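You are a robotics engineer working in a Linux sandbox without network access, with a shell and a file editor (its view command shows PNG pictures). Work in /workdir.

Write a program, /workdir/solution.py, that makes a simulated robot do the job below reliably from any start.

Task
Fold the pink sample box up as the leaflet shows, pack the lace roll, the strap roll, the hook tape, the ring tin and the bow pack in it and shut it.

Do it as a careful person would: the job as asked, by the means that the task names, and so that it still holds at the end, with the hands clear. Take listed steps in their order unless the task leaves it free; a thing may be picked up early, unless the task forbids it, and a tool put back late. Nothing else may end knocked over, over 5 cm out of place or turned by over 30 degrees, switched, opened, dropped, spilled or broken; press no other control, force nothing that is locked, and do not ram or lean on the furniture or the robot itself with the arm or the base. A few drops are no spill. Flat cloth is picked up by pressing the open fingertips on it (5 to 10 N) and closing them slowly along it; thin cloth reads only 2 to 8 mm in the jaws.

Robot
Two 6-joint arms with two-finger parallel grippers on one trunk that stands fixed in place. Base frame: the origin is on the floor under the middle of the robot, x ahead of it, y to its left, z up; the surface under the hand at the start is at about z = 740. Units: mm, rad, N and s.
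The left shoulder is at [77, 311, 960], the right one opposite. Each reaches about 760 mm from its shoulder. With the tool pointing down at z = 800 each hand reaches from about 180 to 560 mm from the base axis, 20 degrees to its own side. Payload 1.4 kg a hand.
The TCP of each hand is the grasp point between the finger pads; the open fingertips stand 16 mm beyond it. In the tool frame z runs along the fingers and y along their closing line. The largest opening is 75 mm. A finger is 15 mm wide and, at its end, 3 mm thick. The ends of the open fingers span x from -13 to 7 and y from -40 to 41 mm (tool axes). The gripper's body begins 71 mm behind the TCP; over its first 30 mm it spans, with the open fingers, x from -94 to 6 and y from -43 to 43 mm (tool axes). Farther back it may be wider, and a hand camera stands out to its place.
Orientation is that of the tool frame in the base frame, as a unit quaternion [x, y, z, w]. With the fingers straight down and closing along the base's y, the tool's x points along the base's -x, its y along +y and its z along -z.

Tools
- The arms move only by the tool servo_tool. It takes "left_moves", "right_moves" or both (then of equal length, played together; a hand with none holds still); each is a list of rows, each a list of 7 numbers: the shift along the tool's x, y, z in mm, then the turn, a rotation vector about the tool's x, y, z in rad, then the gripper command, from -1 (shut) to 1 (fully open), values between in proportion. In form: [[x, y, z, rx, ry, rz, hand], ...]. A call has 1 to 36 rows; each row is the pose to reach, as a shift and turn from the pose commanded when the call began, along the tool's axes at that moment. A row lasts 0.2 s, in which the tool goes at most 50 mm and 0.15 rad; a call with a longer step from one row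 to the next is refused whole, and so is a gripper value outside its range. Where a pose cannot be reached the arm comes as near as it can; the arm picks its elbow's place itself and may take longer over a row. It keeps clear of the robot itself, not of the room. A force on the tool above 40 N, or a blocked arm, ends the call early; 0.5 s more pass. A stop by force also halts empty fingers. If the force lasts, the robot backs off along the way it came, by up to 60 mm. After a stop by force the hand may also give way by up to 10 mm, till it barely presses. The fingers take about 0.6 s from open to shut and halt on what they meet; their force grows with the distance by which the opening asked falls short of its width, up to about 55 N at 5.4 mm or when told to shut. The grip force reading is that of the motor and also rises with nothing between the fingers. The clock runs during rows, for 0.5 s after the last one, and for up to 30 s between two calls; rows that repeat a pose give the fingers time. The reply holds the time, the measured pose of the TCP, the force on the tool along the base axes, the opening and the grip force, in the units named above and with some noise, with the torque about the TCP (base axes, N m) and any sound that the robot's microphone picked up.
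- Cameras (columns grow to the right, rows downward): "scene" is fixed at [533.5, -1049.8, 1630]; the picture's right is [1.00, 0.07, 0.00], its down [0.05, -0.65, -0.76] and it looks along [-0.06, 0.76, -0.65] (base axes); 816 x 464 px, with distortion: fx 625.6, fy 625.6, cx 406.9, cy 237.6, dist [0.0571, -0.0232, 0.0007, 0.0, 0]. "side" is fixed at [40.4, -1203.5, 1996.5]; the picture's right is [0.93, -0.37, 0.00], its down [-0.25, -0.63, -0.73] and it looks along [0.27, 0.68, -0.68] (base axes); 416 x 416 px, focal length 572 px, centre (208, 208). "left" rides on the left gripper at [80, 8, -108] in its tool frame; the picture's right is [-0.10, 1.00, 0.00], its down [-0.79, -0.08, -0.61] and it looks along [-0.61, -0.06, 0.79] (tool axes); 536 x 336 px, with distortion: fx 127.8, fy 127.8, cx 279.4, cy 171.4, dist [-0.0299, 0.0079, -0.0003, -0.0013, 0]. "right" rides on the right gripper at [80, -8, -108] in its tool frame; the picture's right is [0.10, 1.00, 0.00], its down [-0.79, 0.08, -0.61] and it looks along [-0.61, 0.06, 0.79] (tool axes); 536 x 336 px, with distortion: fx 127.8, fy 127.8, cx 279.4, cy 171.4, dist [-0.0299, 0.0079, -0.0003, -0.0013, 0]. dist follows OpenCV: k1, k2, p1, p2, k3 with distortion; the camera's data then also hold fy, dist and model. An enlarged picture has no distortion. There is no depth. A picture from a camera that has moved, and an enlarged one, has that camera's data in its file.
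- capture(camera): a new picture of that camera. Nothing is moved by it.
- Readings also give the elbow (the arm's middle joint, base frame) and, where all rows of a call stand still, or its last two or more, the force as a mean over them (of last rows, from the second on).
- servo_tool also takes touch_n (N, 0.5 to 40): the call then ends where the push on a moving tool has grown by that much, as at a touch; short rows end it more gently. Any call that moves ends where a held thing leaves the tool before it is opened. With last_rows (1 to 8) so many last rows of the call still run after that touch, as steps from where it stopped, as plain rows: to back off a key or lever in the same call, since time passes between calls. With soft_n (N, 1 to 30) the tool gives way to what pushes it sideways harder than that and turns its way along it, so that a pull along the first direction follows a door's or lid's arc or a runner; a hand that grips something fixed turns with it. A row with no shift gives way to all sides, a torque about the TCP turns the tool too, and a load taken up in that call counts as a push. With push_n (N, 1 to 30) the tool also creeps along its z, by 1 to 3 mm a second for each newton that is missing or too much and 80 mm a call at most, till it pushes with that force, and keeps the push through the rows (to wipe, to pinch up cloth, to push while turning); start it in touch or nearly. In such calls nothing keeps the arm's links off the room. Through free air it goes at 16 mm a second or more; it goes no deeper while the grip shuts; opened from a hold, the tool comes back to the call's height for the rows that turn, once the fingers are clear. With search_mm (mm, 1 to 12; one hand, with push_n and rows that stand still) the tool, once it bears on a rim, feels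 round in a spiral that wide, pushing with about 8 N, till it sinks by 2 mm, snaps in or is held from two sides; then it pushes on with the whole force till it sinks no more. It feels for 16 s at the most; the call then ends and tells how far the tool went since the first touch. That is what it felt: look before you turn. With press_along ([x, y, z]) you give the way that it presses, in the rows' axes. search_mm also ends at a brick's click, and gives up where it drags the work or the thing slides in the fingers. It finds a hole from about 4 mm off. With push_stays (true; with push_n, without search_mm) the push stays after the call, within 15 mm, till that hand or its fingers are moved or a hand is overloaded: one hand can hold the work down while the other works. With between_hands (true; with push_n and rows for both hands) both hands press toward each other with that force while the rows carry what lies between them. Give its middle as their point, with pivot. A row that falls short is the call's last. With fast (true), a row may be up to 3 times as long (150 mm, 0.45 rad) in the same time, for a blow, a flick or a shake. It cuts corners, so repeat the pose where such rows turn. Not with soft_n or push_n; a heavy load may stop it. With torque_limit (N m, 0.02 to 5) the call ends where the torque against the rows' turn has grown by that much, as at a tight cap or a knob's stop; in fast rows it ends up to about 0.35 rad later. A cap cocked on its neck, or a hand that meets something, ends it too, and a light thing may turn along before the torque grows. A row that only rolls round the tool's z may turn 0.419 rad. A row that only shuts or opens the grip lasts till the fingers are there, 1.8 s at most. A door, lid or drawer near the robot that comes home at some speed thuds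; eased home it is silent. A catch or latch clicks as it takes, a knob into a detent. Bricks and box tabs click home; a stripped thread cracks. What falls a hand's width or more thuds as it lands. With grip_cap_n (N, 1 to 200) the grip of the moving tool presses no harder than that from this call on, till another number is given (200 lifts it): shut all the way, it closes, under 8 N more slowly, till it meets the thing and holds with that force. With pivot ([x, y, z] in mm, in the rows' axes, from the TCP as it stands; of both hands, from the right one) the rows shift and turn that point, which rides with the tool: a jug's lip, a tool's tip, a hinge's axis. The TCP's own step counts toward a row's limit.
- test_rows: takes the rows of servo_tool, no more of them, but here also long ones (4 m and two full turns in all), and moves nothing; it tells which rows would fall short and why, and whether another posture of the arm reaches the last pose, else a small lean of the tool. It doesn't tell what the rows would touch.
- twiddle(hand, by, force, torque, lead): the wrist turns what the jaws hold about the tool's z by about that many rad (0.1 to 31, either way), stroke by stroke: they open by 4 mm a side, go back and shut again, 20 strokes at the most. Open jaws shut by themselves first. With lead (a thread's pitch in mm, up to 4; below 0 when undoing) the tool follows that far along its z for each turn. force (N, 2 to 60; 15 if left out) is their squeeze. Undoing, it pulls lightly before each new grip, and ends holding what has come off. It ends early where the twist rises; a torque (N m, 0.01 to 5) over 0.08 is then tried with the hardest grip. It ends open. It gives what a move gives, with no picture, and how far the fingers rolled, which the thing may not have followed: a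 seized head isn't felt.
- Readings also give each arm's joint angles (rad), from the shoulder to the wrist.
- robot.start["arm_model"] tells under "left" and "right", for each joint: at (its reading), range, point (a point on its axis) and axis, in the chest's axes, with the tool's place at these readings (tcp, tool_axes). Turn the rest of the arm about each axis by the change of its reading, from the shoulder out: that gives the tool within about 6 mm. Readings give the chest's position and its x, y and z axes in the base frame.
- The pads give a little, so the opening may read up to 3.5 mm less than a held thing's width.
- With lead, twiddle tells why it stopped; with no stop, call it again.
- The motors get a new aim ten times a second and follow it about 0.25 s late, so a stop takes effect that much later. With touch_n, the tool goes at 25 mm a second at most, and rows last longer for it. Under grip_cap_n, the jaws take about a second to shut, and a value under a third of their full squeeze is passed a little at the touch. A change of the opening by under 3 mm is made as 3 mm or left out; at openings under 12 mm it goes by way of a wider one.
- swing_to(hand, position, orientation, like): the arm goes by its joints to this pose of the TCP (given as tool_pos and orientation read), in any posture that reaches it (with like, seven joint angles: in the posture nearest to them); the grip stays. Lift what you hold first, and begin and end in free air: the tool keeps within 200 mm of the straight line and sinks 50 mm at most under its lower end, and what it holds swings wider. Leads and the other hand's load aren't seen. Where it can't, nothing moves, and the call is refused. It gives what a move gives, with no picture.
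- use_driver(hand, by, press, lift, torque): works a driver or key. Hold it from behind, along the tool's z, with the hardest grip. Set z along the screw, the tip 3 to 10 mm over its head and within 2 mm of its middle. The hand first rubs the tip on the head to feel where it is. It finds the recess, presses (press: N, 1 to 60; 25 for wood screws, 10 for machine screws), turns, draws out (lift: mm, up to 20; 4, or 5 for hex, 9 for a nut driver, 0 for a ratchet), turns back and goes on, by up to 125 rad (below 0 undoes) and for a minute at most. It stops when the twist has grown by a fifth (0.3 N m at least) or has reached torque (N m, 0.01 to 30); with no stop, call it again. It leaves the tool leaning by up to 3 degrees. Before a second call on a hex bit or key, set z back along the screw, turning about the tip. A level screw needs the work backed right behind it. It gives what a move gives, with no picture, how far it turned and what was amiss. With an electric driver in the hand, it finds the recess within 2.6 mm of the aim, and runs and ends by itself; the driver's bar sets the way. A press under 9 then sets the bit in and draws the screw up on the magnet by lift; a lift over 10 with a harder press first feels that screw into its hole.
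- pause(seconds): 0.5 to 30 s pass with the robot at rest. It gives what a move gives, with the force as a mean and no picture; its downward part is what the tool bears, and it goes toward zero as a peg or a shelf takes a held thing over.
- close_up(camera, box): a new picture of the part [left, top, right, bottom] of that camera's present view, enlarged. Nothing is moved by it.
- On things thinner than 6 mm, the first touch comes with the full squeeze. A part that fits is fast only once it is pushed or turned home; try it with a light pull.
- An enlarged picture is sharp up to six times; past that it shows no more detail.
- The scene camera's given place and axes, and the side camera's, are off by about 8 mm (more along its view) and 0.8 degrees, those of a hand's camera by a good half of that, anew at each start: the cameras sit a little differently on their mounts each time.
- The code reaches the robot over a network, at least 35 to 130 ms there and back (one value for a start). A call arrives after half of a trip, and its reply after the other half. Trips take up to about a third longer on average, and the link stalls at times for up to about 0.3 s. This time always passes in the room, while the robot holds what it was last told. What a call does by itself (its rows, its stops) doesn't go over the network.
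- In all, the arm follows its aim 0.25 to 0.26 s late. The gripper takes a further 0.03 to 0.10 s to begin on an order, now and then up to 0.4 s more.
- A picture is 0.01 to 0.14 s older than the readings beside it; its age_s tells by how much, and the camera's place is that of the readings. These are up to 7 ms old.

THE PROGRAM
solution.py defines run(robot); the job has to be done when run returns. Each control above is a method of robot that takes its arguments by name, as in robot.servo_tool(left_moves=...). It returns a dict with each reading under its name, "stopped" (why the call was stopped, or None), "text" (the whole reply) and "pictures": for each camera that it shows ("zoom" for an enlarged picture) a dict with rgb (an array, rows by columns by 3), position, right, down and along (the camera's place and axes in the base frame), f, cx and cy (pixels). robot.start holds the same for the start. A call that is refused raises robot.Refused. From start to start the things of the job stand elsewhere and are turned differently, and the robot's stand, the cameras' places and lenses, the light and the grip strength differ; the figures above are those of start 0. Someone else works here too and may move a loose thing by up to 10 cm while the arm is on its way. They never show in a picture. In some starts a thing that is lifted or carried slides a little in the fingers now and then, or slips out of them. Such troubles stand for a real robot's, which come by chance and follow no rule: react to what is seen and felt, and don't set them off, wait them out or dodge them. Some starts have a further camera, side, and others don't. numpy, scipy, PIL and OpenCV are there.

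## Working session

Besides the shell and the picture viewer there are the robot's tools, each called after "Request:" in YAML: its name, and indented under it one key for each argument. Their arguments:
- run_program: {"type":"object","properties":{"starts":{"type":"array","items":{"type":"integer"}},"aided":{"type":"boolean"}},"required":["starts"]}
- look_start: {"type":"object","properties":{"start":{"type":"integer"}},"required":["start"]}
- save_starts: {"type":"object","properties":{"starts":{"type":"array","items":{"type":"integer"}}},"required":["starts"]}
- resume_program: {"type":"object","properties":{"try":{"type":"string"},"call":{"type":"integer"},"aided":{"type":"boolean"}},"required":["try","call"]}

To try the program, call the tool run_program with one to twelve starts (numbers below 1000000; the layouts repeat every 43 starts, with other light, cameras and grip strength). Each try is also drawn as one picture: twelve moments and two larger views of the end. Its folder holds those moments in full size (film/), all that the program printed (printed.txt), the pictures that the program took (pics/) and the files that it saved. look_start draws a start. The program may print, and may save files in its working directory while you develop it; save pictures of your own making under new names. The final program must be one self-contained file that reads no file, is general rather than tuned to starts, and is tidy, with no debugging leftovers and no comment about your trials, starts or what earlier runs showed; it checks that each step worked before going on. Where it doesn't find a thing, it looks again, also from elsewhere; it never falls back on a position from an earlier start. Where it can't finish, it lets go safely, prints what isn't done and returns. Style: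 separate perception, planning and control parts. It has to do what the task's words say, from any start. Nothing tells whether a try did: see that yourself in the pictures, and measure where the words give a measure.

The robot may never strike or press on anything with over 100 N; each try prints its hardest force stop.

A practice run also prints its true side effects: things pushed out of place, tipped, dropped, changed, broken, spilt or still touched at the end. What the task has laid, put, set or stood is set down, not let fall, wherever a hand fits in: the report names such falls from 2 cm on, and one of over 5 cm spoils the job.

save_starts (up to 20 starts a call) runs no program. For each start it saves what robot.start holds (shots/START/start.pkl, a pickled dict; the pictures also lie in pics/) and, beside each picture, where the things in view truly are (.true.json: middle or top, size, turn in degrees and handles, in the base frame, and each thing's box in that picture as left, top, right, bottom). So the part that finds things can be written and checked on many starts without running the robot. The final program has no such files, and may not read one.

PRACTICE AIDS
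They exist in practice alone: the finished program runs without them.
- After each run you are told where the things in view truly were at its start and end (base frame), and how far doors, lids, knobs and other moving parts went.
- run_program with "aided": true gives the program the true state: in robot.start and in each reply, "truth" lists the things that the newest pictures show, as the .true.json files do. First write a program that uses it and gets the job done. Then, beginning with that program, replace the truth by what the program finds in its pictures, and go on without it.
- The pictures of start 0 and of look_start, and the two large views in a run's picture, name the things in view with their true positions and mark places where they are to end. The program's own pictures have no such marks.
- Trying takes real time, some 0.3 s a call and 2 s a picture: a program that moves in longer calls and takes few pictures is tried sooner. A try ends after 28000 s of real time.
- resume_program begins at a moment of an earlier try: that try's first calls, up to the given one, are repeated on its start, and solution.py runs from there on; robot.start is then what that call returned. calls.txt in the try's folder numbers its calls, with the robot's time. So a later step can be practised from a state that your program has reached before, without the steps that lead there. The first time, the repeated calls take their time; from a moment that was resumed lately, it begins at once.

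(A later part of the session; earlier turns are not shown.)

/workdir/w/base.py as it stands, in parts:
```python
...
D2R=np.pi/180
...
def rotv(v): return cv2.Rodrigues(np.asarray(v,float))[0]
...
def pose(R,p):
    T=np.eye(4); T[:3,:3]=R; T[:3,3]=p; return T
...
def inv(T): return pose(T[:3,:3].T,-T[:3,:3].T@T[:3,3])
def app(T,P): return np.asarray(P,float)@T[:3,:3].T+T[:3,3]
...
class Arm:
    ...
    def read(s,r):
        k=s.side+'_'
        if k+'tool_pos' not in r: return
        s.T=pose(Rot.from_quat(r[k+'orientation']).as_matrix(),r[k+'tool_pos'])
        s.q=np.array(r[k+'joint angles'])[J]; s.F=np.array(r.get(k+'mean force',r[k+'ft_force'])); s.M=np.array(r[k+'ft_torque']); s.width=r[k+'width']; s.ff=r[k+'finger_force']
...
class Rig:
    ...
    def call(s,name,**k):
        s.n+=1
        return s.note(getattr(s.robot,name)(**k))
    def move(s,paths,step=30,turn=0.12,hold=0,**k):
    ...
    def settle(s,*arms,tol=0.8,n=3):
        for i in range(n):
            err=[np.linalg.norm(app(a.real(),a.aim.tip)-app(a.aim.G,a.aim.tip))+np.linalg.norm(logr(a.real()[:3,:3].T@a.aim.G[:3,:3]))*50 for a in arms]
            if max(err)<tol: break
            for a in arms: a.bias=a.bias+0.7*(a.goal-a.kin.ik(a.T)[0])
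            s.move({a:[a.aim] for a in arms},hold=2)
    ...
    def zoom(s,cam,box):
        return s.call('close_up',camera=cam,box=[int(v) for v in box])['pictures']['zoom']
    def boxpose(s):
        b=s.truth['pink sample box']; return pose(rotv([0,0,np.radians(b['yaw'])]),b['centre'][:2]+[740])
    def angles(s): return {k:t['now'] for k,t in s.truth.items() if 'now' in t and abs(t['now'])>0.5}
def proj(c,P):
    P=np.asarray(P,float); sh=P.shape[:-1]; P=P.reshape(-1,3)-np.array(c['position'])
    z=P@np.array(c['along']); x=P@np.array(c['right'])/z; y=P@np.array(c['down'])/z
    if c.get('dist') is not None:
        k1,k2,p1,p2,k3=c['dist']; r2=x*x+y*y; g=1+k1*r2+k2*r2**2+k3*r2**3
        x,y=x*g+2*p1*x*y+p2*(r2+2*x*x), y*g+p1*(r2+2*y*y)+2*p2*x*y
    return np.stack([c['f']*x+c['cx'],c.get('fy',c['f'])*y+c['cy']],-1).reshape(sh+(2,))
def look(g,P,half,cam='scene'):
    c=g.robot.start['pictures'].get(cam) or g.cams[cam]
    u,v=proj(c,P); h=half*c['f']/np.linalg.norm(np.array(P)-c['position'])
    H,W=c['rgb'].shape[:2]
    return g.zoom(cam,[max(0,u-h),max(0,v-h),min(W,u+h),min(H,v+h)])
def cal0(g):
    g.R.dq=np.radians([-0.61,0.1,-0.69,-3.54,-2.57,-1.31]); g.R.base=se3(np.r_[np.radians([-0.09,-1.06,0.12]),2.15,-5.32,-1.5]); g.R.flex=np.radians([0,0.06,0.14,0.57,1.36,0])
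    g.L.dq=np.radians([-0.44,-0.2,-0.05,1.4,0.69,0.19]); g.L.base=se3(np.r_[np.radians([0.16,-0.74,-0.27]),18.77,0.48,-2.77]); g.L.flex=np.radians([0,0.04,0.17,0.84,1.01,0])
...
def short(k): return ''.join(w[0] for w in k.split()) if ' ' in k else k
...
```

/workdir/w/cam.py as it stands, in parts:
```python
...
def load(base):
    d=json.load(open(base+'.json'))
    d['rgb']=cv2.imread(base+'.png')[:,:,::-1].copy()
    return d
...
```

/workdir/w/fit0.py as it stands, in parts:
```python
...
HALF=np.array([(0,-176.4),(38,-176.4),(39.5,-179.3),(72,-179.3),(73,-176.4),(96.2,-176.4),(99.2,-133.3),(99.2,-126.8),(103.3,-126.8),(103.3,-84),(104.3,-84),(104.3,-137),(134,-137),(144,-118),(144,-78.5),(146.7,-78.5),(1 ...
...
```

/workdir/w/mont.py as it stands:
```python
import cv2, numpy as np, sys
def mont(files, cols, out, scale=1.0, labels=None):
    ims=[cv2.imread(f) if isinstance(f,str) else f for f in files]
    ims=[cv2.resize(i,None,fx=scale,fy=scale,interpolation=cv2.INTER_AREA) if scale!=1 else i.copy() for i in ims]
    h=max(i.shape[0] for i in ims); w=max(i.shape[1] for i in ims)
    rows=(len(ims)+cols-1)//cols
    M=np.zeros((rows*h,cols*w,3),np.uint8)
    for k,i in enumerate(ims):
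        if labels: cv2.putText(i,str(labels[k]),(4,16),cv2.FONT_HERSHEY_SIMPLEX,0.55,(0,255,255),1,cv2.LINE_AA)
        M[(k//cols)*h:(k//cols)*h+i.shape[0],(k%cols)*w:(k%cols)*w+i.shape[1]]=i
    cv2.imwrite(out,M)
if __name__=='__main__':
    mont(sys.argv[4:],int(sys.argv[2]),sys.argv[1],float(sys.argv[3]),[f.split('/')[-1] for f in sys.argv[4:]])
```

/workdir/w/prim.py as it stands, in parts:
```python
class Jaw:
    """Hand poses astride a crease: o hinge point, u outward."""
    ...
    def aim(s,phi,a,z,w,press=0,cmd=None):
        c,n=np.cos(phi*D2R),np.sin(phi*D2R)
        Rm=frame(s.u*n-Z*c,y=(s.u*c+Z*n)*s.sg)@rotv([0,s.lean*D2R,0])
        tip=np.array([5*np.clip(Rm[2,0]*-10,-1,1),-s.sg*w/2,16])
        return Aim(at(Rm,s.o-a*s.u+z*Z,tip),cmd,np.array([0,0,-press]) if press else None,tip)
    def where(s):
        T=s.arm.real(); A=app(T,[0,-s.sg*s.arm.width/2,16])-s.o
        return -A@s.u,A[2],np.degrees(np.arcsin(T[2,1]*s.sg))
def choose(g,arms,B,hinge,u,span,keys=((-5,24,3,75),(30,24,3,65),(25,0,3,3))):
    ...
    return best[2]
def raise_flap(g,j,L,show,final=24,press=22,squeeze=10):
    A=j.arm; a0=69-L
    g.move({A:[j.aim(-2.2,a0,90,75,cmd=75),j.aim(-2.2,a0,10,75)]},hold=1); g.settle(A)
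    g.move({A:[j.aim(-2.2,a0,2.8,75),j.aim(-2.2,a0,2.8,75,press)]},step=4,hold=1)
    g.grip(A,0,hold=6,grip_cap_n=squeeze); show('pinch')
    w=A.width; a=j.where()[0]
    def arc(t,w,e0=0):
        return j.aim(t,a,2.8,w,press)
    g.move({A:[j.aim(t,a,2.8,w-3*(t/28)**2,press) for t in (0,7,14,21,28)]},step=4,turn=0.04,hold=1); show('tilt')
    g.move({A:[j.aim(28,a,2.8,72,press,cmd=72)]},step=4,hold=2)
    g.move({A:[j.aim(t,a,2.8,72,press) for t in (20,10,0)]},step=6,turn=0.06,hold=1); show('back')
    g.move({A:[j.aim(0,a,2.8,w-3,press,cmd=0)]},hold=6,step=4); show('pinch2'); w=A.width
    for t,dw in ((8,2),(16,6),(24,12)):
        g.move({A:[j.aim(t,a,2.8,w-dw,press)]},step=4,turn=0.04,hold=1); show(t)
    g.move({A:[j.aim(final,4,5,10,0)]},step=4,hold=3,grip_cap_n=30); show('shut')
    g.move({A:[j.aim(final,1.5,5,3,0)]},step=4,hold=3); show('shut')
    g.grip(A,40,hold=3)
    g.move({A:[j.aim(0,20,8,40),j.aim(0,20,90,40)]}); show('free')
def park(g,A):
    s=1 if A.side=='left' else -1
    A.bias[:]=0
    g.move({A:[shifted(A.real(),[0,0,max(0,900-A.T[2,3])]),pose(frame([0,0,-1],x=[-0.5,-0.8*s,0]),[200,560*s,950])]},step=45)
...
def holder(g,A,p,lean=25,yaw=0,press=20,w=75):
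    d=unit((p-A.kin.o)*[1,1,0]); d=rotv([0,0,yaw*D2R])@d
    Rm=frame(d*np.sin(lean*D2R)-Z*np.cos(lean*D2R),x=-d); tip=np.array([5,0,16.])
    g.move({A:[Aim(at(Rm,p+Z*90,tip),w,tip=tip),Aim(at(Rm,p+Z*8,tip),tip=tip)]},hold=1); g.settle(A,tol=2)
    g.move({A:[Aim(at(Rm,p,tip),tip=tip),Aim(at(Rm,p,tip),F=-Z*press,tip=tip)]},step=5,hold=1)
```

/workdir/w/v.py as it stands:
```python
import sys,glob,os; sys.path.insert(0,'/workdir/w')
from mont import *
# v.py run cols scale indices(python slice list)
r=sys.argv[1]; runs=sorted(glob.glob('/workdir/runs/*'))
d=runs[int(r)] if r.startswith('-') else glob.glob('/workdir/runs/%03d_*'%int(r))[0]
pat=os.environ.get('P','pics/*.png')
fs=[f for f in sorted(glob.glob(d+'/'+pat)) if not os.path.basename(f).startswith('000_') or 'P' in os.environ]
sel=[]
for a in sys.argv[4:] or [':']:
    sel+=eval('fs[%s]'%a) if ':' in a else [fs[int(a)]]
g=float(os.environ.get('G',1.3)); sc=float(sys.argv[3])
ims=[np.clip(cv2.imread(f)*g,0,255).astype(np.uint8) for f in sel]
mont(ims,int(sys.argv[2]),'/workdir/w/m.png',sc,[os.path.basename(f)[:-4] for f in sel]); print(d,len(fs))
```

```bash
cd /workdir; head -16 runs/019_start0/printed.txt | cut -c1-170; python3 w/v.py -1 3 0.7 3:9
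```

```text
choose left -1 -10 -40 0.44
8 pinch [15.2 -1.3 -1.5] F [-1.  1. 22.] {} [ 1. -0.  1.] -167.0
10 tilt [21.5  0.7 20.3] F [ 1. -0. 22.] {'rs': 34.7} [ 1. -0.  1.] -167.0
15 tilt [18.8  0.7 24.5] F [ 1.  1. 21.] {'rs': 53.3} [ 1. -0.  1.] -167.0
18 free [15.4 51.6  0. ] F [-1.  2. -2.] {'rs': 23.4} [ 1. -0.  2.] -167.0
1 -10
NOTE 21 ['right hand out of reach, approached as far as the arm can: row 24 (row 24: the arm would meet the other arm; short by 8.0 mm and 0.052 rad)']
26 ready [-59.    5.8  -9.9] F [ 1.  0. -1.] {'rs': 23.4} [ 0. -0.  1.] -167.0
28 scoop [-29.3  28.3 -12.2] F [ 4. -2. -2.] {'rs': 51.0} [ 0. -0.  1.] -167.0
30 top 70 [-15.7  36.3 -10.2] F [12.  5.  1.] {'rs': 73.6} [ 0. -0.  1.] -167.0
32    rest [-40.9  16.4  -8.1] F [ 1. -1.  2.] {'rs': 32.2} [ 0. -0.  1.] -167.0
34 top 90 [ -2.2  38.7 -11.1] F [ 6.  1. -1.] {'rs': 90.1} [ 0. -0.  1.] -167.0
36    rest [-37.9  18.3  -8.4] F [ 2. -0.  3.] {'rs': 39.6} [ 0. -0.  1.] -167.0
39 top 90 [ -1.3  37.  -10.9] F [ 6.  1. -0.] {'rs': 91.3} [ 0. -0.  1.] -167.0
41    rest [-31.6  18.   -9.8] F [1. 1. 1.] {'rs': 53.0} [ 0. -0.  1.] -167.0
43 top 90 [ -0.5  37.1 -11.3] F [ 5.  1. -1.] {'rs': 92.9} [ 0. -0.  1.] -167.0
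/workdir/runs/019_start0 25
```

View /workdir/w/m.png

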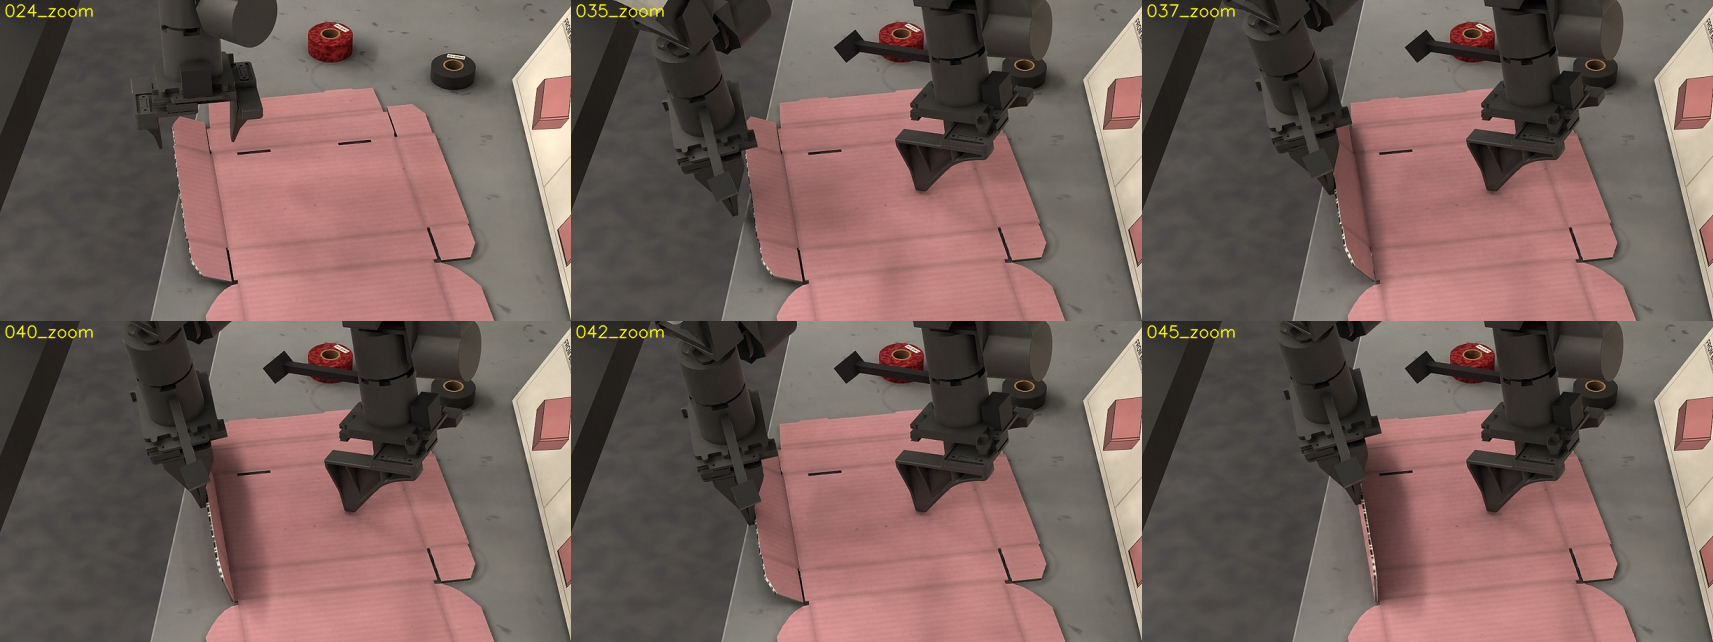

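```bash
cd /workdir; cat > w/e9.py <<'E'
def run(robot):
    g=Rig(robot); cal0(g); L,R=g.L,g.R; g.zoom('scene',[330,130,480,280])
    B=g.boxpose(); u=np.array([1,0,0.])
    def show(tag):
        g.zoom('scene',[330,130,480,280]); b=g.truth['pink sample box']; A=j.arm
        print(g.n,tag,np.round(j.where(),1),'F',(B[:3,:3].T@A.F).round(),{short(k):v for k,v in g.angles().items()},app(inv(B),b['centre']).round(),b['yaw'],g.last['time_s'])
    j=Jaw(R,app(B,[101.5,30,0]),B[:3,:3]@u,1,-20)
    holder(g,L,app(B,[-60,-45,2.8]),lean=10,yaw=-55,press=15)
    def arc(th,r=33,f=0,phi=-10):
        c,s=np.cos(th*D2R),np.sin(th*D2R); a=j.aim(phi,-(r*c+5*s),1.4+r*s-3*c,0,cmd=0)
        a.F=f*(-j.u*s+Z*c); return a
    g.move({R:[j.aim(-10,-62,80,0,cmd=0)]},hold=0,grip_cap_n=20)
    g.move({R:[j.aim(-10,-60,30,0,cmd=0),j.aim(-10,-58,5,0)]},hold=2,step=10); g.settle(R); show('ready')
    a=j.aim(-10,-44,5,0); a.F=-j.u*3; b=j.aim(-10,-38,18,0); b.F=-j.u*5+Z*2
    g.move({R:[a,b]},step=6,hold=1)
    last=45
    for top,wait in ((115,0),(140,0),(140,3),(140,10),(140,30),(160,0),(175,0),(175,20)):
        g.move({R:[arc(t,f=4.5) for t in np.linspace(last,top,6)[1:]]},step=12,hold=0)
        if wait: g.call('pause',seconds=wait)
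        show('top %d'%top); last=max(30,top*0.5-15)
        g.move({R:[arc(t,f=0) for t in np.linspace(top,last,6)[1:]]},step=12,hold=0); show('   rest')
    g.call('pause',seconds=30); show('later')
E
cat w/base.py w/prim.py w/e9.py > solution.py
```

```text
(no output)
```

Request:
resume_program:
  try: "019_start0"
  call: 18
  aided: true

```text
start 0: the program crashed; ended at 61 s after 12 calls; force stops 0; side effects: trim box is still touched; picture: runs/020_start0/film.png
truly, at the start (base frame, mm): pink sample box middle [466.0, 69.0, 741.0], turned -167.0 degrees; lace roll middle [466.0, 343.0, 752.0], turned 137.0 degrees; pink sample box inside top [467.0, 67.0, 743.0], turned -167.0 degrees; strap roll middle [613.0, 293.0, 749.0], turned 169.0 degrees; hook tape middle [696.0, -281.0, 754.0], turned 41.0 degrees; ring tin middle [546.0, -323.0, 750.0], turned -33.0 degrees; bow pack middle [530.0, -407.0, 751.0], turned -65.0 degrees; pink sample box right lid wing middle [400.0, -158.0, 741.0], turned to 0.0 degrees (shut 90.0, open 0.0); pink sample box right back ear middle [368.0, -60.0, 741.0], turned to 0.0 degrees (shut 90.0, open 0.0); pink sample box lid middle [511.0, -130.0, 741.0], turned to 0.0 degrees (shut 90.0, open 0.0); pink sample box lid flap middle [532.0, -222.0, 741.0], turned to 0.0 degrees (shut 90.0, open 0.0); pink sample box back wall middle [489.0, -33.0, 741.0], turned to -0.0 degrees (shut 90.0, open 0.0); pink sample box right side middle [345.0, 41.0, 741.0], turned to 0.0 degrees (shut 90.0, open 0.0); pink sample box inner wall middle [432.0, 220.0, 741.0], turned to 0.0 degrees (shut 90.0, open 0.0); pink sample box left lid wing middle [623.0, -107.0, 741.0], turned to 0.0 degrees (shut 90.0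, open 0.0); pink sample box wall top middle [438.0, 196.0, 741.0], turned to -0.0 degrees (shut 90.0, open 0.0)
truly, at the end (base frame, mm): pink sample box middle [465.0, 69.0, 741.0], turned -167.0 degrees; lace roll middle [466.0, 343.0, 752.0], turned 137.0 degrees; pink sample box inside top [465.0, 67.0, 743.0], turned -167.0 degrees; strap roll middle [613.0, 293.0, 749.0], turned 169.0 degrees; hook tape middle [696.0, -281.0, 754.0], turned 41.0 degrees; ring tin middle [546.0, -323.0, 750.0], turned -33.0 degrees; bow pack middle [530.0, -407.0, 751.0], turned -65.0 degrees; pink sample box right side middle [346.0, 41.0, 751.0], turned to 23.4 degrees (shut 90.0, open 0.0); pink sample box left side middle [586.0, 96.0, 742.0], turned to 0.0 degrees (shut 90.0, open 0.0); pink sample box right back ear middle [369.0, -60.0, 750.0], turned to 0.0 degrees (shut 90.0, open 0.0); pink sample box front wall middle [442.0, 170.0, 742.0], turned to 0.0 degrees (shut 90.0, open 0.0); pink sample box left front ear middle [562.0, 200.0, 742.0], turned to 0.0 degrees (shut 90.0, open 0.0); pink sample box wall top middle [436.0, 196.0, 742.0], turned to -0.0 degrees (shut 90.0, open 0.0); pink sample box inner wall middle [430.0, 220.0, 742.0], turned to -0.0 degrees (shut 90.0, open 0.0); pink sample box right front ear middle [322.0, 146.0, 750.0], turned to 0.0 degrees (shut 90.0, open 0.0); pink sample box back wall middle [488.0, -33.0, 741.0], turned to 0.0 degrees (shut 90.0, open 0.0)
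truly, parts that move: pink sample box right lid wing turns from 90 (shut) to 0 (open) degrees: 0 at the start, 0 to 0 on the way, 0 at the end; pink sample box right back ear turns from 90 (shut) to 0 (open) degrees: 0 at the start, 0 to 0 on the way, 0 at the end; pink sample box lid turns from 90 (shut) to 0 (open) degrees: 0 at the start, 0 to 0 on the way, 0 at the end; pink sample box lid flap turns from 90 (shut) to 0 (open) degrees: 0 at the start, 0 to 0 on the way, 0 at the end; pink sample box back wall turns from 90 (shut) to 0 (open) degrees: -0 at the start, -0 to -0 on the way, 0 at the end; pink sample box right side turns from 90 (shut) to 0 (open) degrees: 0 at the start, 0 to 53.3 on the way, 23.4 at the end; pink sample box inner wall turns from 90 (shut) to 0 (open) degrees: 0 at the start, 0 to 0 on the way, -0 at the end; pink sample box left lid wing turns from 90 (shut) to 0 (open) degrees: 0 at the start, 0 to 0 on the way, 0 at the end
Traceback (most recent call last):
  File "solution.py", line 247, in run
    g.move({R:[j.aim(-10,-60,30,0,cmd=0),j.aim(-10,-58,5,0)]},hold=2,step=10); g.settle(R); show('ready')
                                                                                            ~~~~^^^^^^^^^
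  File "solution.py", line 240, in show
    print(g.n,tag,np.round(j.where(),1),'F',(B[:3,:3].T@A.F).round(),{short(k):v for k,v in g.angles().items()},app(inv(B),b['centre']).round(),b['yaw'],g.last['time_s'])
                                                                                                                                                         ~~~~~~^^^^^^^^^^
KeyError: 'time_s'
```

```bash
cd /workdir; head -12 runs/020_start0/printed.txt | cut -c1-170
```

```text
Traceback (most recent call last):
  File "solution.py", line 247, in run
    g.move({R:[j.aim(-10,-60,30,0,cmd=0),j.aim(-10,-58,5,0)]},hold=2,step=10); g.settle(R); show('ready')
                                                                                            ~~~~^^^^^^^^^
  File "solution.py", line 240, in show
    print(g.n,tag,np.round(j.where(),1),'F',(B[:3,:3].T@A.F).round(),{short(k):v for k,v in g.angles().items()},app(inv(B),b['centre']).round(),b['yaw'],g.last['time_s'])
                                                                                                                                                         ~~~~~~^^^^^^^^^^
KeyError: 'time_s'
```

```bash
cd /workdir; cat > w/mock.py <<'E'
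import sys,pickle,json,runpy,numpy as np,glob
from scipy.spatial.transform import Rotation as Rot
class Mock:
    class Refused(Exception): pass
    def __init__(s,n,ns):
        s.start=pickle.load(open('/workdir/shots/%d/start.pkl'%n,'rb')); s.ns=ns
        th={}
        for f in glob.glob('/workdir/shots/%d/pics/*.true.json'%n):
            for t in json.load(open(f))['things']: th[t['name']]=t
        s.start['truth']=list(th.values()); s.r={k:v for k,v in s.start.items() if k not in('pictures','arm_model')}
        s.kin={k:ns['Kin'](s.start,k) for k in ('left','right')}
    def servo_tool(s,**k):
        for side in ('left','right'):
            rows=k.get(side+'_moves')
            if not rows: continue
            assert len(rows)<=36; a=np.array([[0]*7]+rows); assert abs(a[:,6]).max()<=1
            assert np.linalg.norm(np.diff(a[:,:3],axis=0),axis=1).max()<=50,'step'
            assert (Rot.from_rotvec(a[:-1,3:6]).inv()*Rot.from_rotvec(a[1:,3:6])).magnitude().max()<=0.15,'turn'
            R=Rot.from_quat(s.r[side+'_orientation']); r=rows[-1]
            s.r[side+'_tool_pos']=list(np.array(s.r[side+'_tool_pos'])+R.apply(r[:3])); R=R*Rot.from_rotvec(r[3:6]); s.r[side+'_orientation']=list(R.as_quat())
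            s.r[side+'_width']=(r[6]+1)*37.5 if r[6]>-1 or 'grip_cap_n' not in k else 62
        return dict(s.r,stopped=None,text='time_s')
    def test_rows(s,**k): return dict(text='time_s',stopped=None)
    def pause(s,**k): return dict(s.r,stopped=None,text='time_s')
    def close_up(s,camera,box): return dict(pictures={'zoom':s.start['pictures'][camera]},text='',stopped=None,truth=s.r['truth'])
    def capture(s,camera): return dict(pictures={camera:s.start['pictures'][camera]},text='',stopped=None)
if __name__=='__main__':
    ns=runpy.run_path('/workdir/solution.py')
    for n in sys.argv[1:] or ['0']: ns['run'](Mock(int(n),ns))
E
sed -i "s/,g.last\['time_s'\])/)/" w/e9.py; cat w/base.py w/prim.py w/e9.py > solution.py; python3 w/mock.py 0 | tail -2
```

```text
49    rest [-14.3  37.2 -10.5] F [ 0.  1. -0.] {} [ 0. -0.  1.] -167.0
51 later [-14.3  37.2 -10.5] F [ 0.  1. -0.] {} [ 0. -0.  1.] -167.0
```

Request:
resume_program:
  try: "019_start0"
  call: 18
  aided: true

```text
start 0: the program ran to its end; ended at 196 s after 49 calls; force stops 0; side effects: trim box is still touched; picture: runs/021_start0/film.png
truly, at the start (base frame, mm): pink sample box middle [466.0, 69.0, 741.0], turned -167.0 degrees; lace roll middle [466.0, 343.0, 752.0], turned 137.0 degrees; pink sample box inside top [467.0, 67.0, 743.0], turned -167.0 degrees; strap roll middle [613.0, 293.0, 749.0], turned 169.0 degrees; hook tape middle [696.0, -281.0, 754.0], turned 41.0 degrees; ring tin middle [546.0, -323.0, 750.0], turned -33.0 degrees; bow pack middle [530.0, -407.0, 751.0], turned -65.0 degrees; pink sample box right lid wing middle [400.0, -158.0, 741.0], turned to 0.0 degrees (shut 90.0, open 0.0); pink sample box right back ear middle [368.0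, -60.0, 741.0], turned to 0.0 degrees (shut 90.0, open 0.0); pink sample box lid middle [511.0, -130.0, 741.0], turned to 0.0 degrees (shut 90.0, open 0.0); pink sample box lid flap middle [532.0, -222.0, 741.0], turned to 0.0 degrees (shut 90.0, open 0.0); pink sample box back wall middle [489.0, -33.0, 741.0], turned to -0.0 degrees (shut 90.0, open 0.0); pink sample box right side middle [345.0, 41.0, 741.0], turned to 0.0 degrees (shut 90.0, open 0.0); pink sample box inner wall middle [432.0, 220.0, 741.0], turned to 0.0 degrees (shut 90.0, open 0.0); pink sample box left lid wing middle [623.0, -107.0, 741.0], turned to 0.0 degrees (shut 90.0, open 0.0); pink sample box wall top middle [438.0, 196.0, 741.0], turned to -0.0 degrees (shut 90.0, open 0.0)
truly, at the end (base frame, mm): pink sample box middle [465.0, 69.0, 741.0], turned -167.0 degrees; lace roll middle [466.0, 343.0, 752.0], turned 137.0 degrees; pink sample box inside top [465.0, 67.0, 743.0], turned -167.0 degrees; strap roll middle [613.0, 293.0, 749.0], turned 169.0 degrees; hook tape middle [696.0, -281.0, 754.0], turned 41.0 degrees; ring tin middle [546.0, -323.0, 750.0], turned -33.0 degrees; bow pack middle [530.0, -407.0, 751.0], turned -65.0 degrees; pink sample box right side middle [353.0, 43.0, 760.0], turned to 53.2 degrees (shut 90.0, open 0.0); pink sample box right back ear middle [376.0, -58.0, 759.0], turned to -1.3 degrees (shut 90.0, open 0.0); pink sample box left side middle [586.0, 97.0, 741.0], turned to 0.0 degrees (shut 90.0, open 0.0); pink sample box front wall middle [442.0, 170.0, 742.0], turned to 0.0 degrees (shut 90.0, open 0.0); pink sample box left front ear middle [562.0, 201.0, 742.0], turned to 0.0 degrees (shut 90.0, open 0.0); pink sample box wall top middle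 [436.0, 196.0, 742.0], turned to -0.0 degrees (shut 90.0, open 0.0); pink sample box inner wall middle [430.0, 220.0, 742.0], turned to -0.0 degrees (shut 90.0, open 0.0); pink sample box right front ear middle [329.0, 147.0, 759.0], turned to -1.2 degrees (shut 90.0, open 0.0); pink sample box back wall middle [488.0, -33.0, 741.0], turned to 0.0 degrees (shut 90.0, open 0.0)
truly, parts that move: pink sample box right lid wing turns from 90 (shut) to 0 (open) degrees: 0 at the start, 0 to 0 on the way, 0 at the end; pink sample box right back ear turns from 90 (shut) to 0 (open) degrees: 0 at the start, -1.7 to 0 on the way, -1.3 at the end; pink sample box lid turns from 90 (shut) to 0 (open) degrees: 0 at the start, 0 to 0 on the way, 0 at the end; pink sample box lid flap turns from 90 (shut) to 0 (open) degrees: 0 at the start, 0 to 0 on the way, 0 at the end; pink sample box back wall turns from 90 (shut) to 0 (open) degrees: -0 at the start, -0 to -0 on the way, 0 at the end; pink sample box right side turns from 90 (shut) to 0 (open) degrees: 0 at the start, 0 to 135.4 on the way, 53.2 at the end; pink sample box inner wall turns from 90 (shut) to 0 (open) degrees: 0 at the start, 0 to 0 on the way, -0 at the end; pink sample box left lid wing turns from 90 (shut) to 0 (open) degrees: 0 at the start, 0 to 0 on the way, 0 at the end
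10 ready [-58.3   6.6 -10. ] F [-1. -0. -1.] {'rs': 23.4} [ 0. -0.  1.] -167.0
13 top 115 [ 14.6  36.8 -11.1] F [7. 2. 2.] {'rs': 117.5} [ 0. -0.  1.] -167.0
15    rest [-28.   25.6  -9.9] F [-1.  0.  0.] {'rs': 59.2} [ 0. -0.  1.] -167.0
17 top 140 [ 23.2  29.9 -10.1] F [9. 4. 5.] {'rs': 135.4, 'rfe': -1.8, 'rbe': -1.7} [ 0. -0.  1.] -167.0
19    rest [-22.2  29.5 -10.1] F [-3. -1.  1.] {'rs': 69.1, 'rfe': -1.3, 'rbe': -1.3} [ 0. -0.  1.] -167.0
22 top 140 [ 38.   26.7 -13. ] F [1. 0. 0.] {'rs': 69.0, 'rfe': -1.3, 'rbe': -1.3} [ 0. -0.  1.] -167.0
24    rest [-16.   33.  -11.4] F [-5. -1. -0.] {'rs': 54.7, 'rfe': -1.3, 'rbe': -1.3} [ 0. -0.  1.] -167.0
27 top 140 [ 38.   26.1 -13.2] F [2. 1. 0.] {'rs': 54.7, 'rfe': -1.3, 'rbe': -1.3} [ 0. -0.  1.] -167.0
29    rest [-17.1  32.5 -11. ] F [-5. -1. -1.] {'rs': 52.3, 'rfe': -1.3, 'rbe': -1.3} [ 0. -0.  1.] -167.0
32 top 140 [ 38.6  25.8 -13.3] F [1. 0. 0.] {'rs': 53.2, 'rfe': -1.3, 'rbe': -1.3} [ 0. -0.  1.] -167.0
34    rest [-18.   32.8 -11. ] F [-3. -2. -0.] {'rs': 51.7, 'rfe': -1.3, 'rbe': -1.3} [ 0. -0.  1.] -167.0
36 top 160 [ 29.6   8.7 -10.1] F [ 0. -0.  1.] {'rs': 53.2, 'rfe': -1.3, 'rbe': -1.3} [ 0. -0.  1.] -167.0
38    rest [-16.7  33.2 -10.3] F [-3. -2.  0.] {'rs': 53.2, 'rfe': -1.3, 'rbe': -1.3} [ 0. -0.  1.] -167.0
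40 top 175 [27.7  5.2 -9. ] F [-0. -0.  4.] {'rs': 53.2, 'rfe': -1.3, 'rbe': -1.3} [ 0. -0.  1.] -167.0
42    rest [-13.3  35.4 -10.2] F [-4. -1. -1.] {'rs': 53.2, 'rfe': -1.3, 'rbe': -1.3} [ 0. -0.  1.] -167.0
45 top 175 [28.1  5.3 -8.8] F [2. 1. 4.] {'rs': 53.2, 'rfe': -1.3, 'rbe': -1.3} [ 0. -0.  1.] -167.0
47    rest [-14.1  34.5 -10.3] F [-3. -2. -1.] {'rs': 53.2, 'rfe': -1.3, 'rbe': -1.3} [ 0. -0.  1.] -167.0
49 later [-14.8  34.4 -10.3] F [-1. -1. -1.] {'rs': 53.2, 'rfe': -1.2, 'rbe': -1.3} [ 0. -0.  1.] -167.0
```

```bash
cd /workdir; python3 - <<'E'
s=open('w/prim.py').read()
a=s.index('def raise_flap'); b=s.index('def park')
s=s[:a]+'''def flap_at(L,a,h,phi):
    """angle and jaw width when the edge sticks h above the tip"""
    k=(h+a*np.sin(phi*D2R))/L
    if k>0.85: return 90+phi,a*np.cos(phi*D2R)+2
    d=np.arcsin(k); return phi+d/D2R,L*np.cos(d)+a*np.cos(phi*D2R)
def stroke(g,j,L,a,rest,top,press=22,squeeze=11,show=lambda t:0,first=False):
    A=j.arm; h=max(0,L*np.sin(rest*D2R)-2)
    g.move({A:[j.aim(-2.2,a,12,75,cmd=75)]},hold=1,step=15)
    if first: g.settle(A)
    g.move({A:[j.aim(-2.2,a,2.8,75),j.aim(-2.2,a,2.8,75,press)]},step=8,hold=1)
    g.move({A:[j.aim(-2.2,a,2.8,L*np.cos(rest*D2R)+a,press,cmd=0)]},hold=4,grip_cap_n=squeeze); show('pinch')
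    dw=A.width-flap_at(L,a,h,0)[1]
    g.move({A:[j.aim(t,a,2.8,flap_at(L,a,h,t)[1]+dw,press) for t in np.linspace(0,top,6)]},step=12,turn=0.08,hold=0); show('tilt')
def let_go(g,j,a,top,press=22,show=lambda t:0):
    A=j.arm; w=A.width
    g.move({A:[j.aim(top-8,a,2.8,w,press),j.aim(top-10,a,2.8,75,press,cmd=75),j.aim(top-10,a,2.8,75,press),j.aim(top-15,a,2.8,75,0),j.aim(0,a,14,75)]},step=15,turn=0.1,hold=0); show('free')
'''+s[b:]
open('w/prim.py','w').write(s)
E
cat > w/e10.py <<'E'
def run(robot):
    g=Rig(robot); cal0(g); L,R=g.L,g.R
    park(g,R)
    B=g.boxpose(); u=np.array([1,0,0.]); j=choose(g,[L],B,u*101.5,u,(-40,)); A=L
    def show(tag):
        look(g,j.o+Z*15,70); b=g.truth['pink sample box']
        print(g.n,tag,np.round(j.where(),1),'F',(B[:3,:3].T@L.F).round(),'w',L.width,L.ff,{short(k):v for k,v in g.angles().items()},app(inv(B),b['centre']).round(),b['yaw'])
    g.move({A:[j.aim(-2.2,22,90,75,cmd=75)]})
    for a,rest,top in ((23,0,26),(25,16,32)):
        stroke(g,j,45,a,rest,top,show=show,first=rest==0); let_go(g,j,a,top,show=show)
    a=29; stroke(g,j,45,a,29,34,show=show,press=24,squeeze=13)
    g.move({A:[j.aim(34,a,2.8,a*0.83+2,24)]},hold=5,step=8); show('flush')
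    for t in (0,10,30,30,30):
        if t: g.call('pause',seconds=t)
        show('held %d'%t); let_go(g,j,a,34,show=show); a=36
        g.move({A:[j.aim(0,a,2.8,75),j.aim(0,a,2.8,75,22),j.aim(15,a,2.8,40,22,cmd=0)]+[j.aim(15,a,2.8,40,22)]*5+[j.aim(34,a,2.8,a*0.83+2,22)]},hold=3,step=10,turn=0.08)
E
cat w/base.py w/prim.py w/e10.py > solution.py; python3 w/mock.py 0 | tail -2
```

```text
50 held 30 [ 52.5 -64.4  25. ] F [-0. -0. -1.] w 0.0 0.1 {} [ 0. -0.  1.] -167.0
52 free [37.3 18.2 -0.5] F [-0. -0. -1.] w 75.0 0.1 {} [ 0. -0.  1.] -167.0
```

Request:
run_program:
  starts: [0]
  aided: true

```text
start 0: the program ran to its end; ended at 206 s after 53 calls; force stops 0; side effects: trim box right side is still touched; picture: runs/022_start0/film.png
truly, at the start (base frame, mm): pink sample box middle [466.0, 69.0, 741.0], turned -167.0 degrees; lace roll middle [466.0, 343.0, 752.0], turned 137.0 degrees; pink sample box inside top [467.0, 67.0, 743.0], turned -167.0 degrees; strap roll middle [613.0, 293.0, 749.0], turned 169.0 degrees; hook tape middle [696.0, -281.0, 754.0], turned 41.0 degrees; ring tin middle [546.0, -323.0, 750.0], turned -33.0 degrees; bow pack middle [530.0, -407.0, 751.0], turned -65.0 degrees; pink sample box right lid wing middle [400.0, -158.0, 741.0], turned to 0.0 degrees (shut 90.0, open 0.0); pink sample box right back ear middle [368.0, -60.0, 741.0], turned to 0.0 degrees (shut 90.0, open 0.0); pink sample box lid middle [511.0, -130.0, 741.0], turned to 0.0 degrees (shut 90.0, open 0.0); pink sample box lid flap middle [532.0, -222.0, 741.0], turned to 0.0 degrees (shut 90.0, open 0.0); pink sample box back wall middle [489.0, -33.0, 741.0], turned to -0.0 degrees (shut 90.0, open 0.0); pink sample box right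 side middle [345.0, 41.0, 741.0], turned to 0.0 degrees (shut 90.0, open 0.0); pink sample box inner wall middle [432.0, 220.0, 741.0], turned to 0.0 degrees (shut 90.0, open 0.0); pink sample box left lid wing middle [623.0, -107.0, 741.0], turned to 0.0 degrees (shut 90.0, open 0.0); pink sample box wall top middle [438.0, 196.0, 741.0], turned to -0.0 degrees (shut 90.0, open 0.0)
truly, at the end (base frame, mm): pink sample box middle [479.0, 72.0, 742.0], turned -169.0 degrees; lace roll middle [466.0, 343.0, 752.0], turned 137.0 degrees; pink sample box inside top [479.0, 70.0, 743.0], turned -169.0 degrees; strap roll middle [613.0, 293.0, 749.0], turned 169.0 degrees; hook tape middle [696.0, -281.0, 754.0], turned 41.0 degrees; ring tin middle [546.0, -323.0, 750.0], turned -33.0 degrees; bow pack middle [530.0, -407.0, 751.0], turned -65.0 degrees; pink sample box right side middle [392.0, 55.0, 760.0], turned to 125.7 degrees (shut 90.0, open 0.0); pink sample box right front ear middle [371.0, 160.0, 760.0], turned to -1.3 degrees (shut 90.0, open 0.0); pink sample box front wall middle [459.0, 174.0, 742.0], turned to 0.1 degrees (shut 90.0, open 0.0); pink sample box wall top middle [454.0, 200.0, 742.0], turned to -0.0 degrees (shut 90.0, open 0.0); pink sample box right back ear middle [411.0, -47.0, 760.0], turned to -1.4 degrees (shut 90.0, open 0.0); pink sample box inner wall middle [449.0, 225.0, 742.0], turned to -0.0 degrees (shut 90.0, open 0.0); pink sample box back wall middle [498.0, -31.0, 742.0], turned to 0.0 degrees (shut 90.0, open 0.0); pink sample box left side middle [601.0, 95.0, 742.0], turned to 0.0 degrees (shut 90.0, open 0.0); pink sample box left front ear middle [580.0, 200.0, 742.0], turned to 0.0 degrees (shut 90.0, open 0.0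)
truly, parts that move: pink sample box right lid wing turns from 90 (shut) to 0 (open) degrees: 0 at the start, 0 to 0 on the way, 0 at the end; pink sample box right back ear turns from 90 (shut) to 0 (open) degrees: 0 at the start, -1.4 to 0 on the way, -1.4 at the end; pink sample box lid turns from 90 (shut) to 0 (open) degrees: 0 at the start, 0 to 0 on the way, 0 at the end; pink sample box lid flap turns from 90 (shut) to 0 (open) degrees: 0 at the start, 0 to 0 on the way, 0 at the end; pink sample box back wall turns from 90 (shut) to 0 (open) degrees: -0 at the start, -0 to 0.1 on the way, 0 at the end; pink sample box right side turns from 90 (shut) to 0 (open) degrees: 0 at the start, 0 to 127.2 on the way, 125.7 at the end; pink sample box inner wall turns from 90 (shut) to 0 (open) degrees: 0 at the start, 0 to 0 on the way, -0 at the end; pink sample box left lid wing turns from 90 (shut) to 0 (open) degrees: 0 at the start, 0 to 0 on the way, 0 at the end
choose left -1 -10 -40 0.44
9 pinch [15.7 -0.7 -1.1] F [ 1.  1. 21.] w 65.5 12.4 {} [ 0. -0.  1.] -167.0
11 tilt [17.2  0.9 26.3] F [-3.  4. 21.] w 55.0 7.8 {'rs': 39.1} [-1.  0.  1.] -167.0
13 free [22.8 16.3 -0.1] F [-3.  3. -2.] w 75.0 0.1 {'rs': 16.7} [-2.  0.  2.] -168.0
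17 pinch [18.2 -1.  -1.5] F [ 0.  1. 21.] w 65.4 10.6 {'rs': 16.8} [-1.  0.  1.] -168.0
19 tilt [21.7  0.4 31.7] F [-3.  3. 20.] w 48.8 6.5 {'rs': 65.5} [-4.  1.  1.] -168.0
21 free [25.2 16.8  0.1] F [-3.  2. -1.] w 74.8 0.1 {'rs': 32.4} [-8.  2.  2.] -168.0
25 pinch [18.4 -1.2 -1.2] F [-1.  2. 23.] w 55.0 9.5 {'rs': 32.5} [-6.  1.  1.] -168.0
27 tilt [25.2 -0.1 32.1] F [ 5. -1. 24.] w 12.2 5.0 {'rs': 124.2} [-6.  1.  1.] -168.0
29 flush [14.9 -0.  34.5] F [ 0.  1. 22.] w 2.5 13.5 {'rs': 125.7} [-6.  1.  1.] -168.0
30 held 0 [14.9 -0.  34.5] F [ 0.  1. 22.] w 2.5 13.5 {'rs': 125.7} [-6.  1.  1.] -168.0
32 free [29.  16.8 -0.2] F [-3.  3. -0.] w 74.8 0.0 {'rs': 68.0} [-8.  2.  2.] -169.0
35 held 10 [18.8  3.2 34.9] F [ 2. -0. 21.] w 2.7 17.6 {'rbe': -1.2, 'rs': 127.2, 'rfe': -1.2} [-7.  1.  1.] -168.0
37 free [36.2 15.9  0. ] F [-5.  5. -1.] w 74.5 0.1 {'rbe': -1.2, 'rs': 72.3, 'rfe': -1.2} [-9.  1.  2.] -169.0
40 held 30 [18.6  1.6 35.2] F [-0.  1. 19.] w 2.7 13.3 {'rbe': -1.3, 'rs': 127.1, 'rfe': -1.3} [-8.  1.  2.] -168.0
42 free [36.2 15.3  0.1] F [-0. -2.  1.] w 74.5 0.1 {'rbe': -1.3, 'rs': 74.3, 'rfe': -1.3} [-11.   2.   2.] -169.0
45 held 30 [19.9  0.8 34.6] F [-0.  1. 20.] w 2.7 13.2 {'rbe': -1.4, 'rs': 126.5, 'rfe': -1.4} [-10.   0.   2.] -169.0
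47 free [35.  16.1  0. ] F [-3.  2. -0.] w 75.0 0.0 {'rbe': -1.4, 'rs': 75.4, 'rfe': -1.4} [-12.   1.   2.] -169.0
50 held 30 [22.2  2.8 33.9] F [ 0.  0. 20.] w 2.5 25.9 {'rbe': -1.3, 'rs': 125.7, 'rfe': -1.3} [-11.   1.   2.] -169.0
52 free [36.1 17.2  0. ] F [-3.  3. -2.] w 75.0 0.1 {'rbe': -1.3, 'rs': 76.1, 'rfe': -1.3} [-14.   0.   2.] -169.0
```

```bash
cd /workdir; cat > w/o6.py <<'E'
import sys; sys.path.insert(0,'w')
exec(open('w/base.py').read()); exec(open('w/fit0.py').read())
import json,glob
from mont import mont
ims=[]
for n in range(20):
    st=pickle.load(open('shots/%d/start.pkl'%n,'rb')); th={}
    for f in glob.glob('shots/%d/pics/*.true.json'%n):
        for t in json.load(open(f))['things']: th[t['name']]=t
    b=th.get('pink sample box')
    if b is None: print(n,'no box'); continue
    X,Y=np.meshgrid(np.arange(900,100,-2.5),np.arange(700,-700,-2.5),indexing='ij')
    P=np.stack([X,Y,X*0+741],-1)
    c=st['pictures']['scene']; uv=proj(c,P).astype(np.float32)
    im=cv2.remap(c['rgb'],uv[...,0],uv[...,1],cv2.INTER_LINEAR)[...,::-1].copy(); im=np.clip(im*(110/np.median(im[im>0])),0,255).astype(np.uint8)
    px=lambda p:(int((700-p[1])/2.5),int((900-p[0])/2.5))
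    B=pose(rotv([0,0,np.radians(b['yaw'])]),b['centre'])
    out=np.r_[HALF,HALF[::-1]*[-1,1]]; cv2.polylines(im,[np.array([px(p) for p in app(B,np.c_[out,out[:,0]*0])])],True,(0,255,255))
    for s in (1,-1): cv2.circle(im,px([60,300*s]),int(530/2.5),(255,200,0))
    for k in ('lace roll','strap roll','hook tape','ring tin','bow pack','box leaflet'):
        if k in th: cv2.circle(im,px(th[k]['centre']),10,(0,255,0))
    cv2.line(im,px([300,700]),px([300,-700]),(0,0,255))
    ims.append(im); l=th.get('box leaflet')
    print(n,b['centre'][:2],b['yaw'],l and (app(inv(B),l['centre']).round(),l['yaw'],l['size']))
mont(ims,4,'w/m.png',0.9,[str(i) for i in range(20)])
E
python3 w/o6.py
```

```text
0 [466.0, 69.0] -167.0 None
1 [431.0, 102.0] 150.0 None
2 [387.0, -8.0] 43.0 None
3 [459.0, 14.0] -174.0 None
4 [453.0, 146.0] -178.0 None
5 [464.0, 96.0] 163.0 None
6 [425.0, 72.0] 148.0 None
7 [431.0, 50.0] -177.0 None
8 [437.0, 170.0] 17.0 None
9 [405.0, -26.0] -157.0 None
10 [397.0, 146.0] -166.0 None
11 [338.0, 135.0] -157.0 None
12 [427.0, 128.0] -175.0 None
13 [443.0, 67.0] 146.0 None
14 [489.0, 62.0] 21.0 None
15 [421.0, 40.0] -163.0 None
16 [442.0, 109.0] -173.0 None
17 [408.0, 158.0] 177.0 None
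18 [401.0, 8.0] 171.0 None
19 [508.0, 129.0] 149.0 None
```

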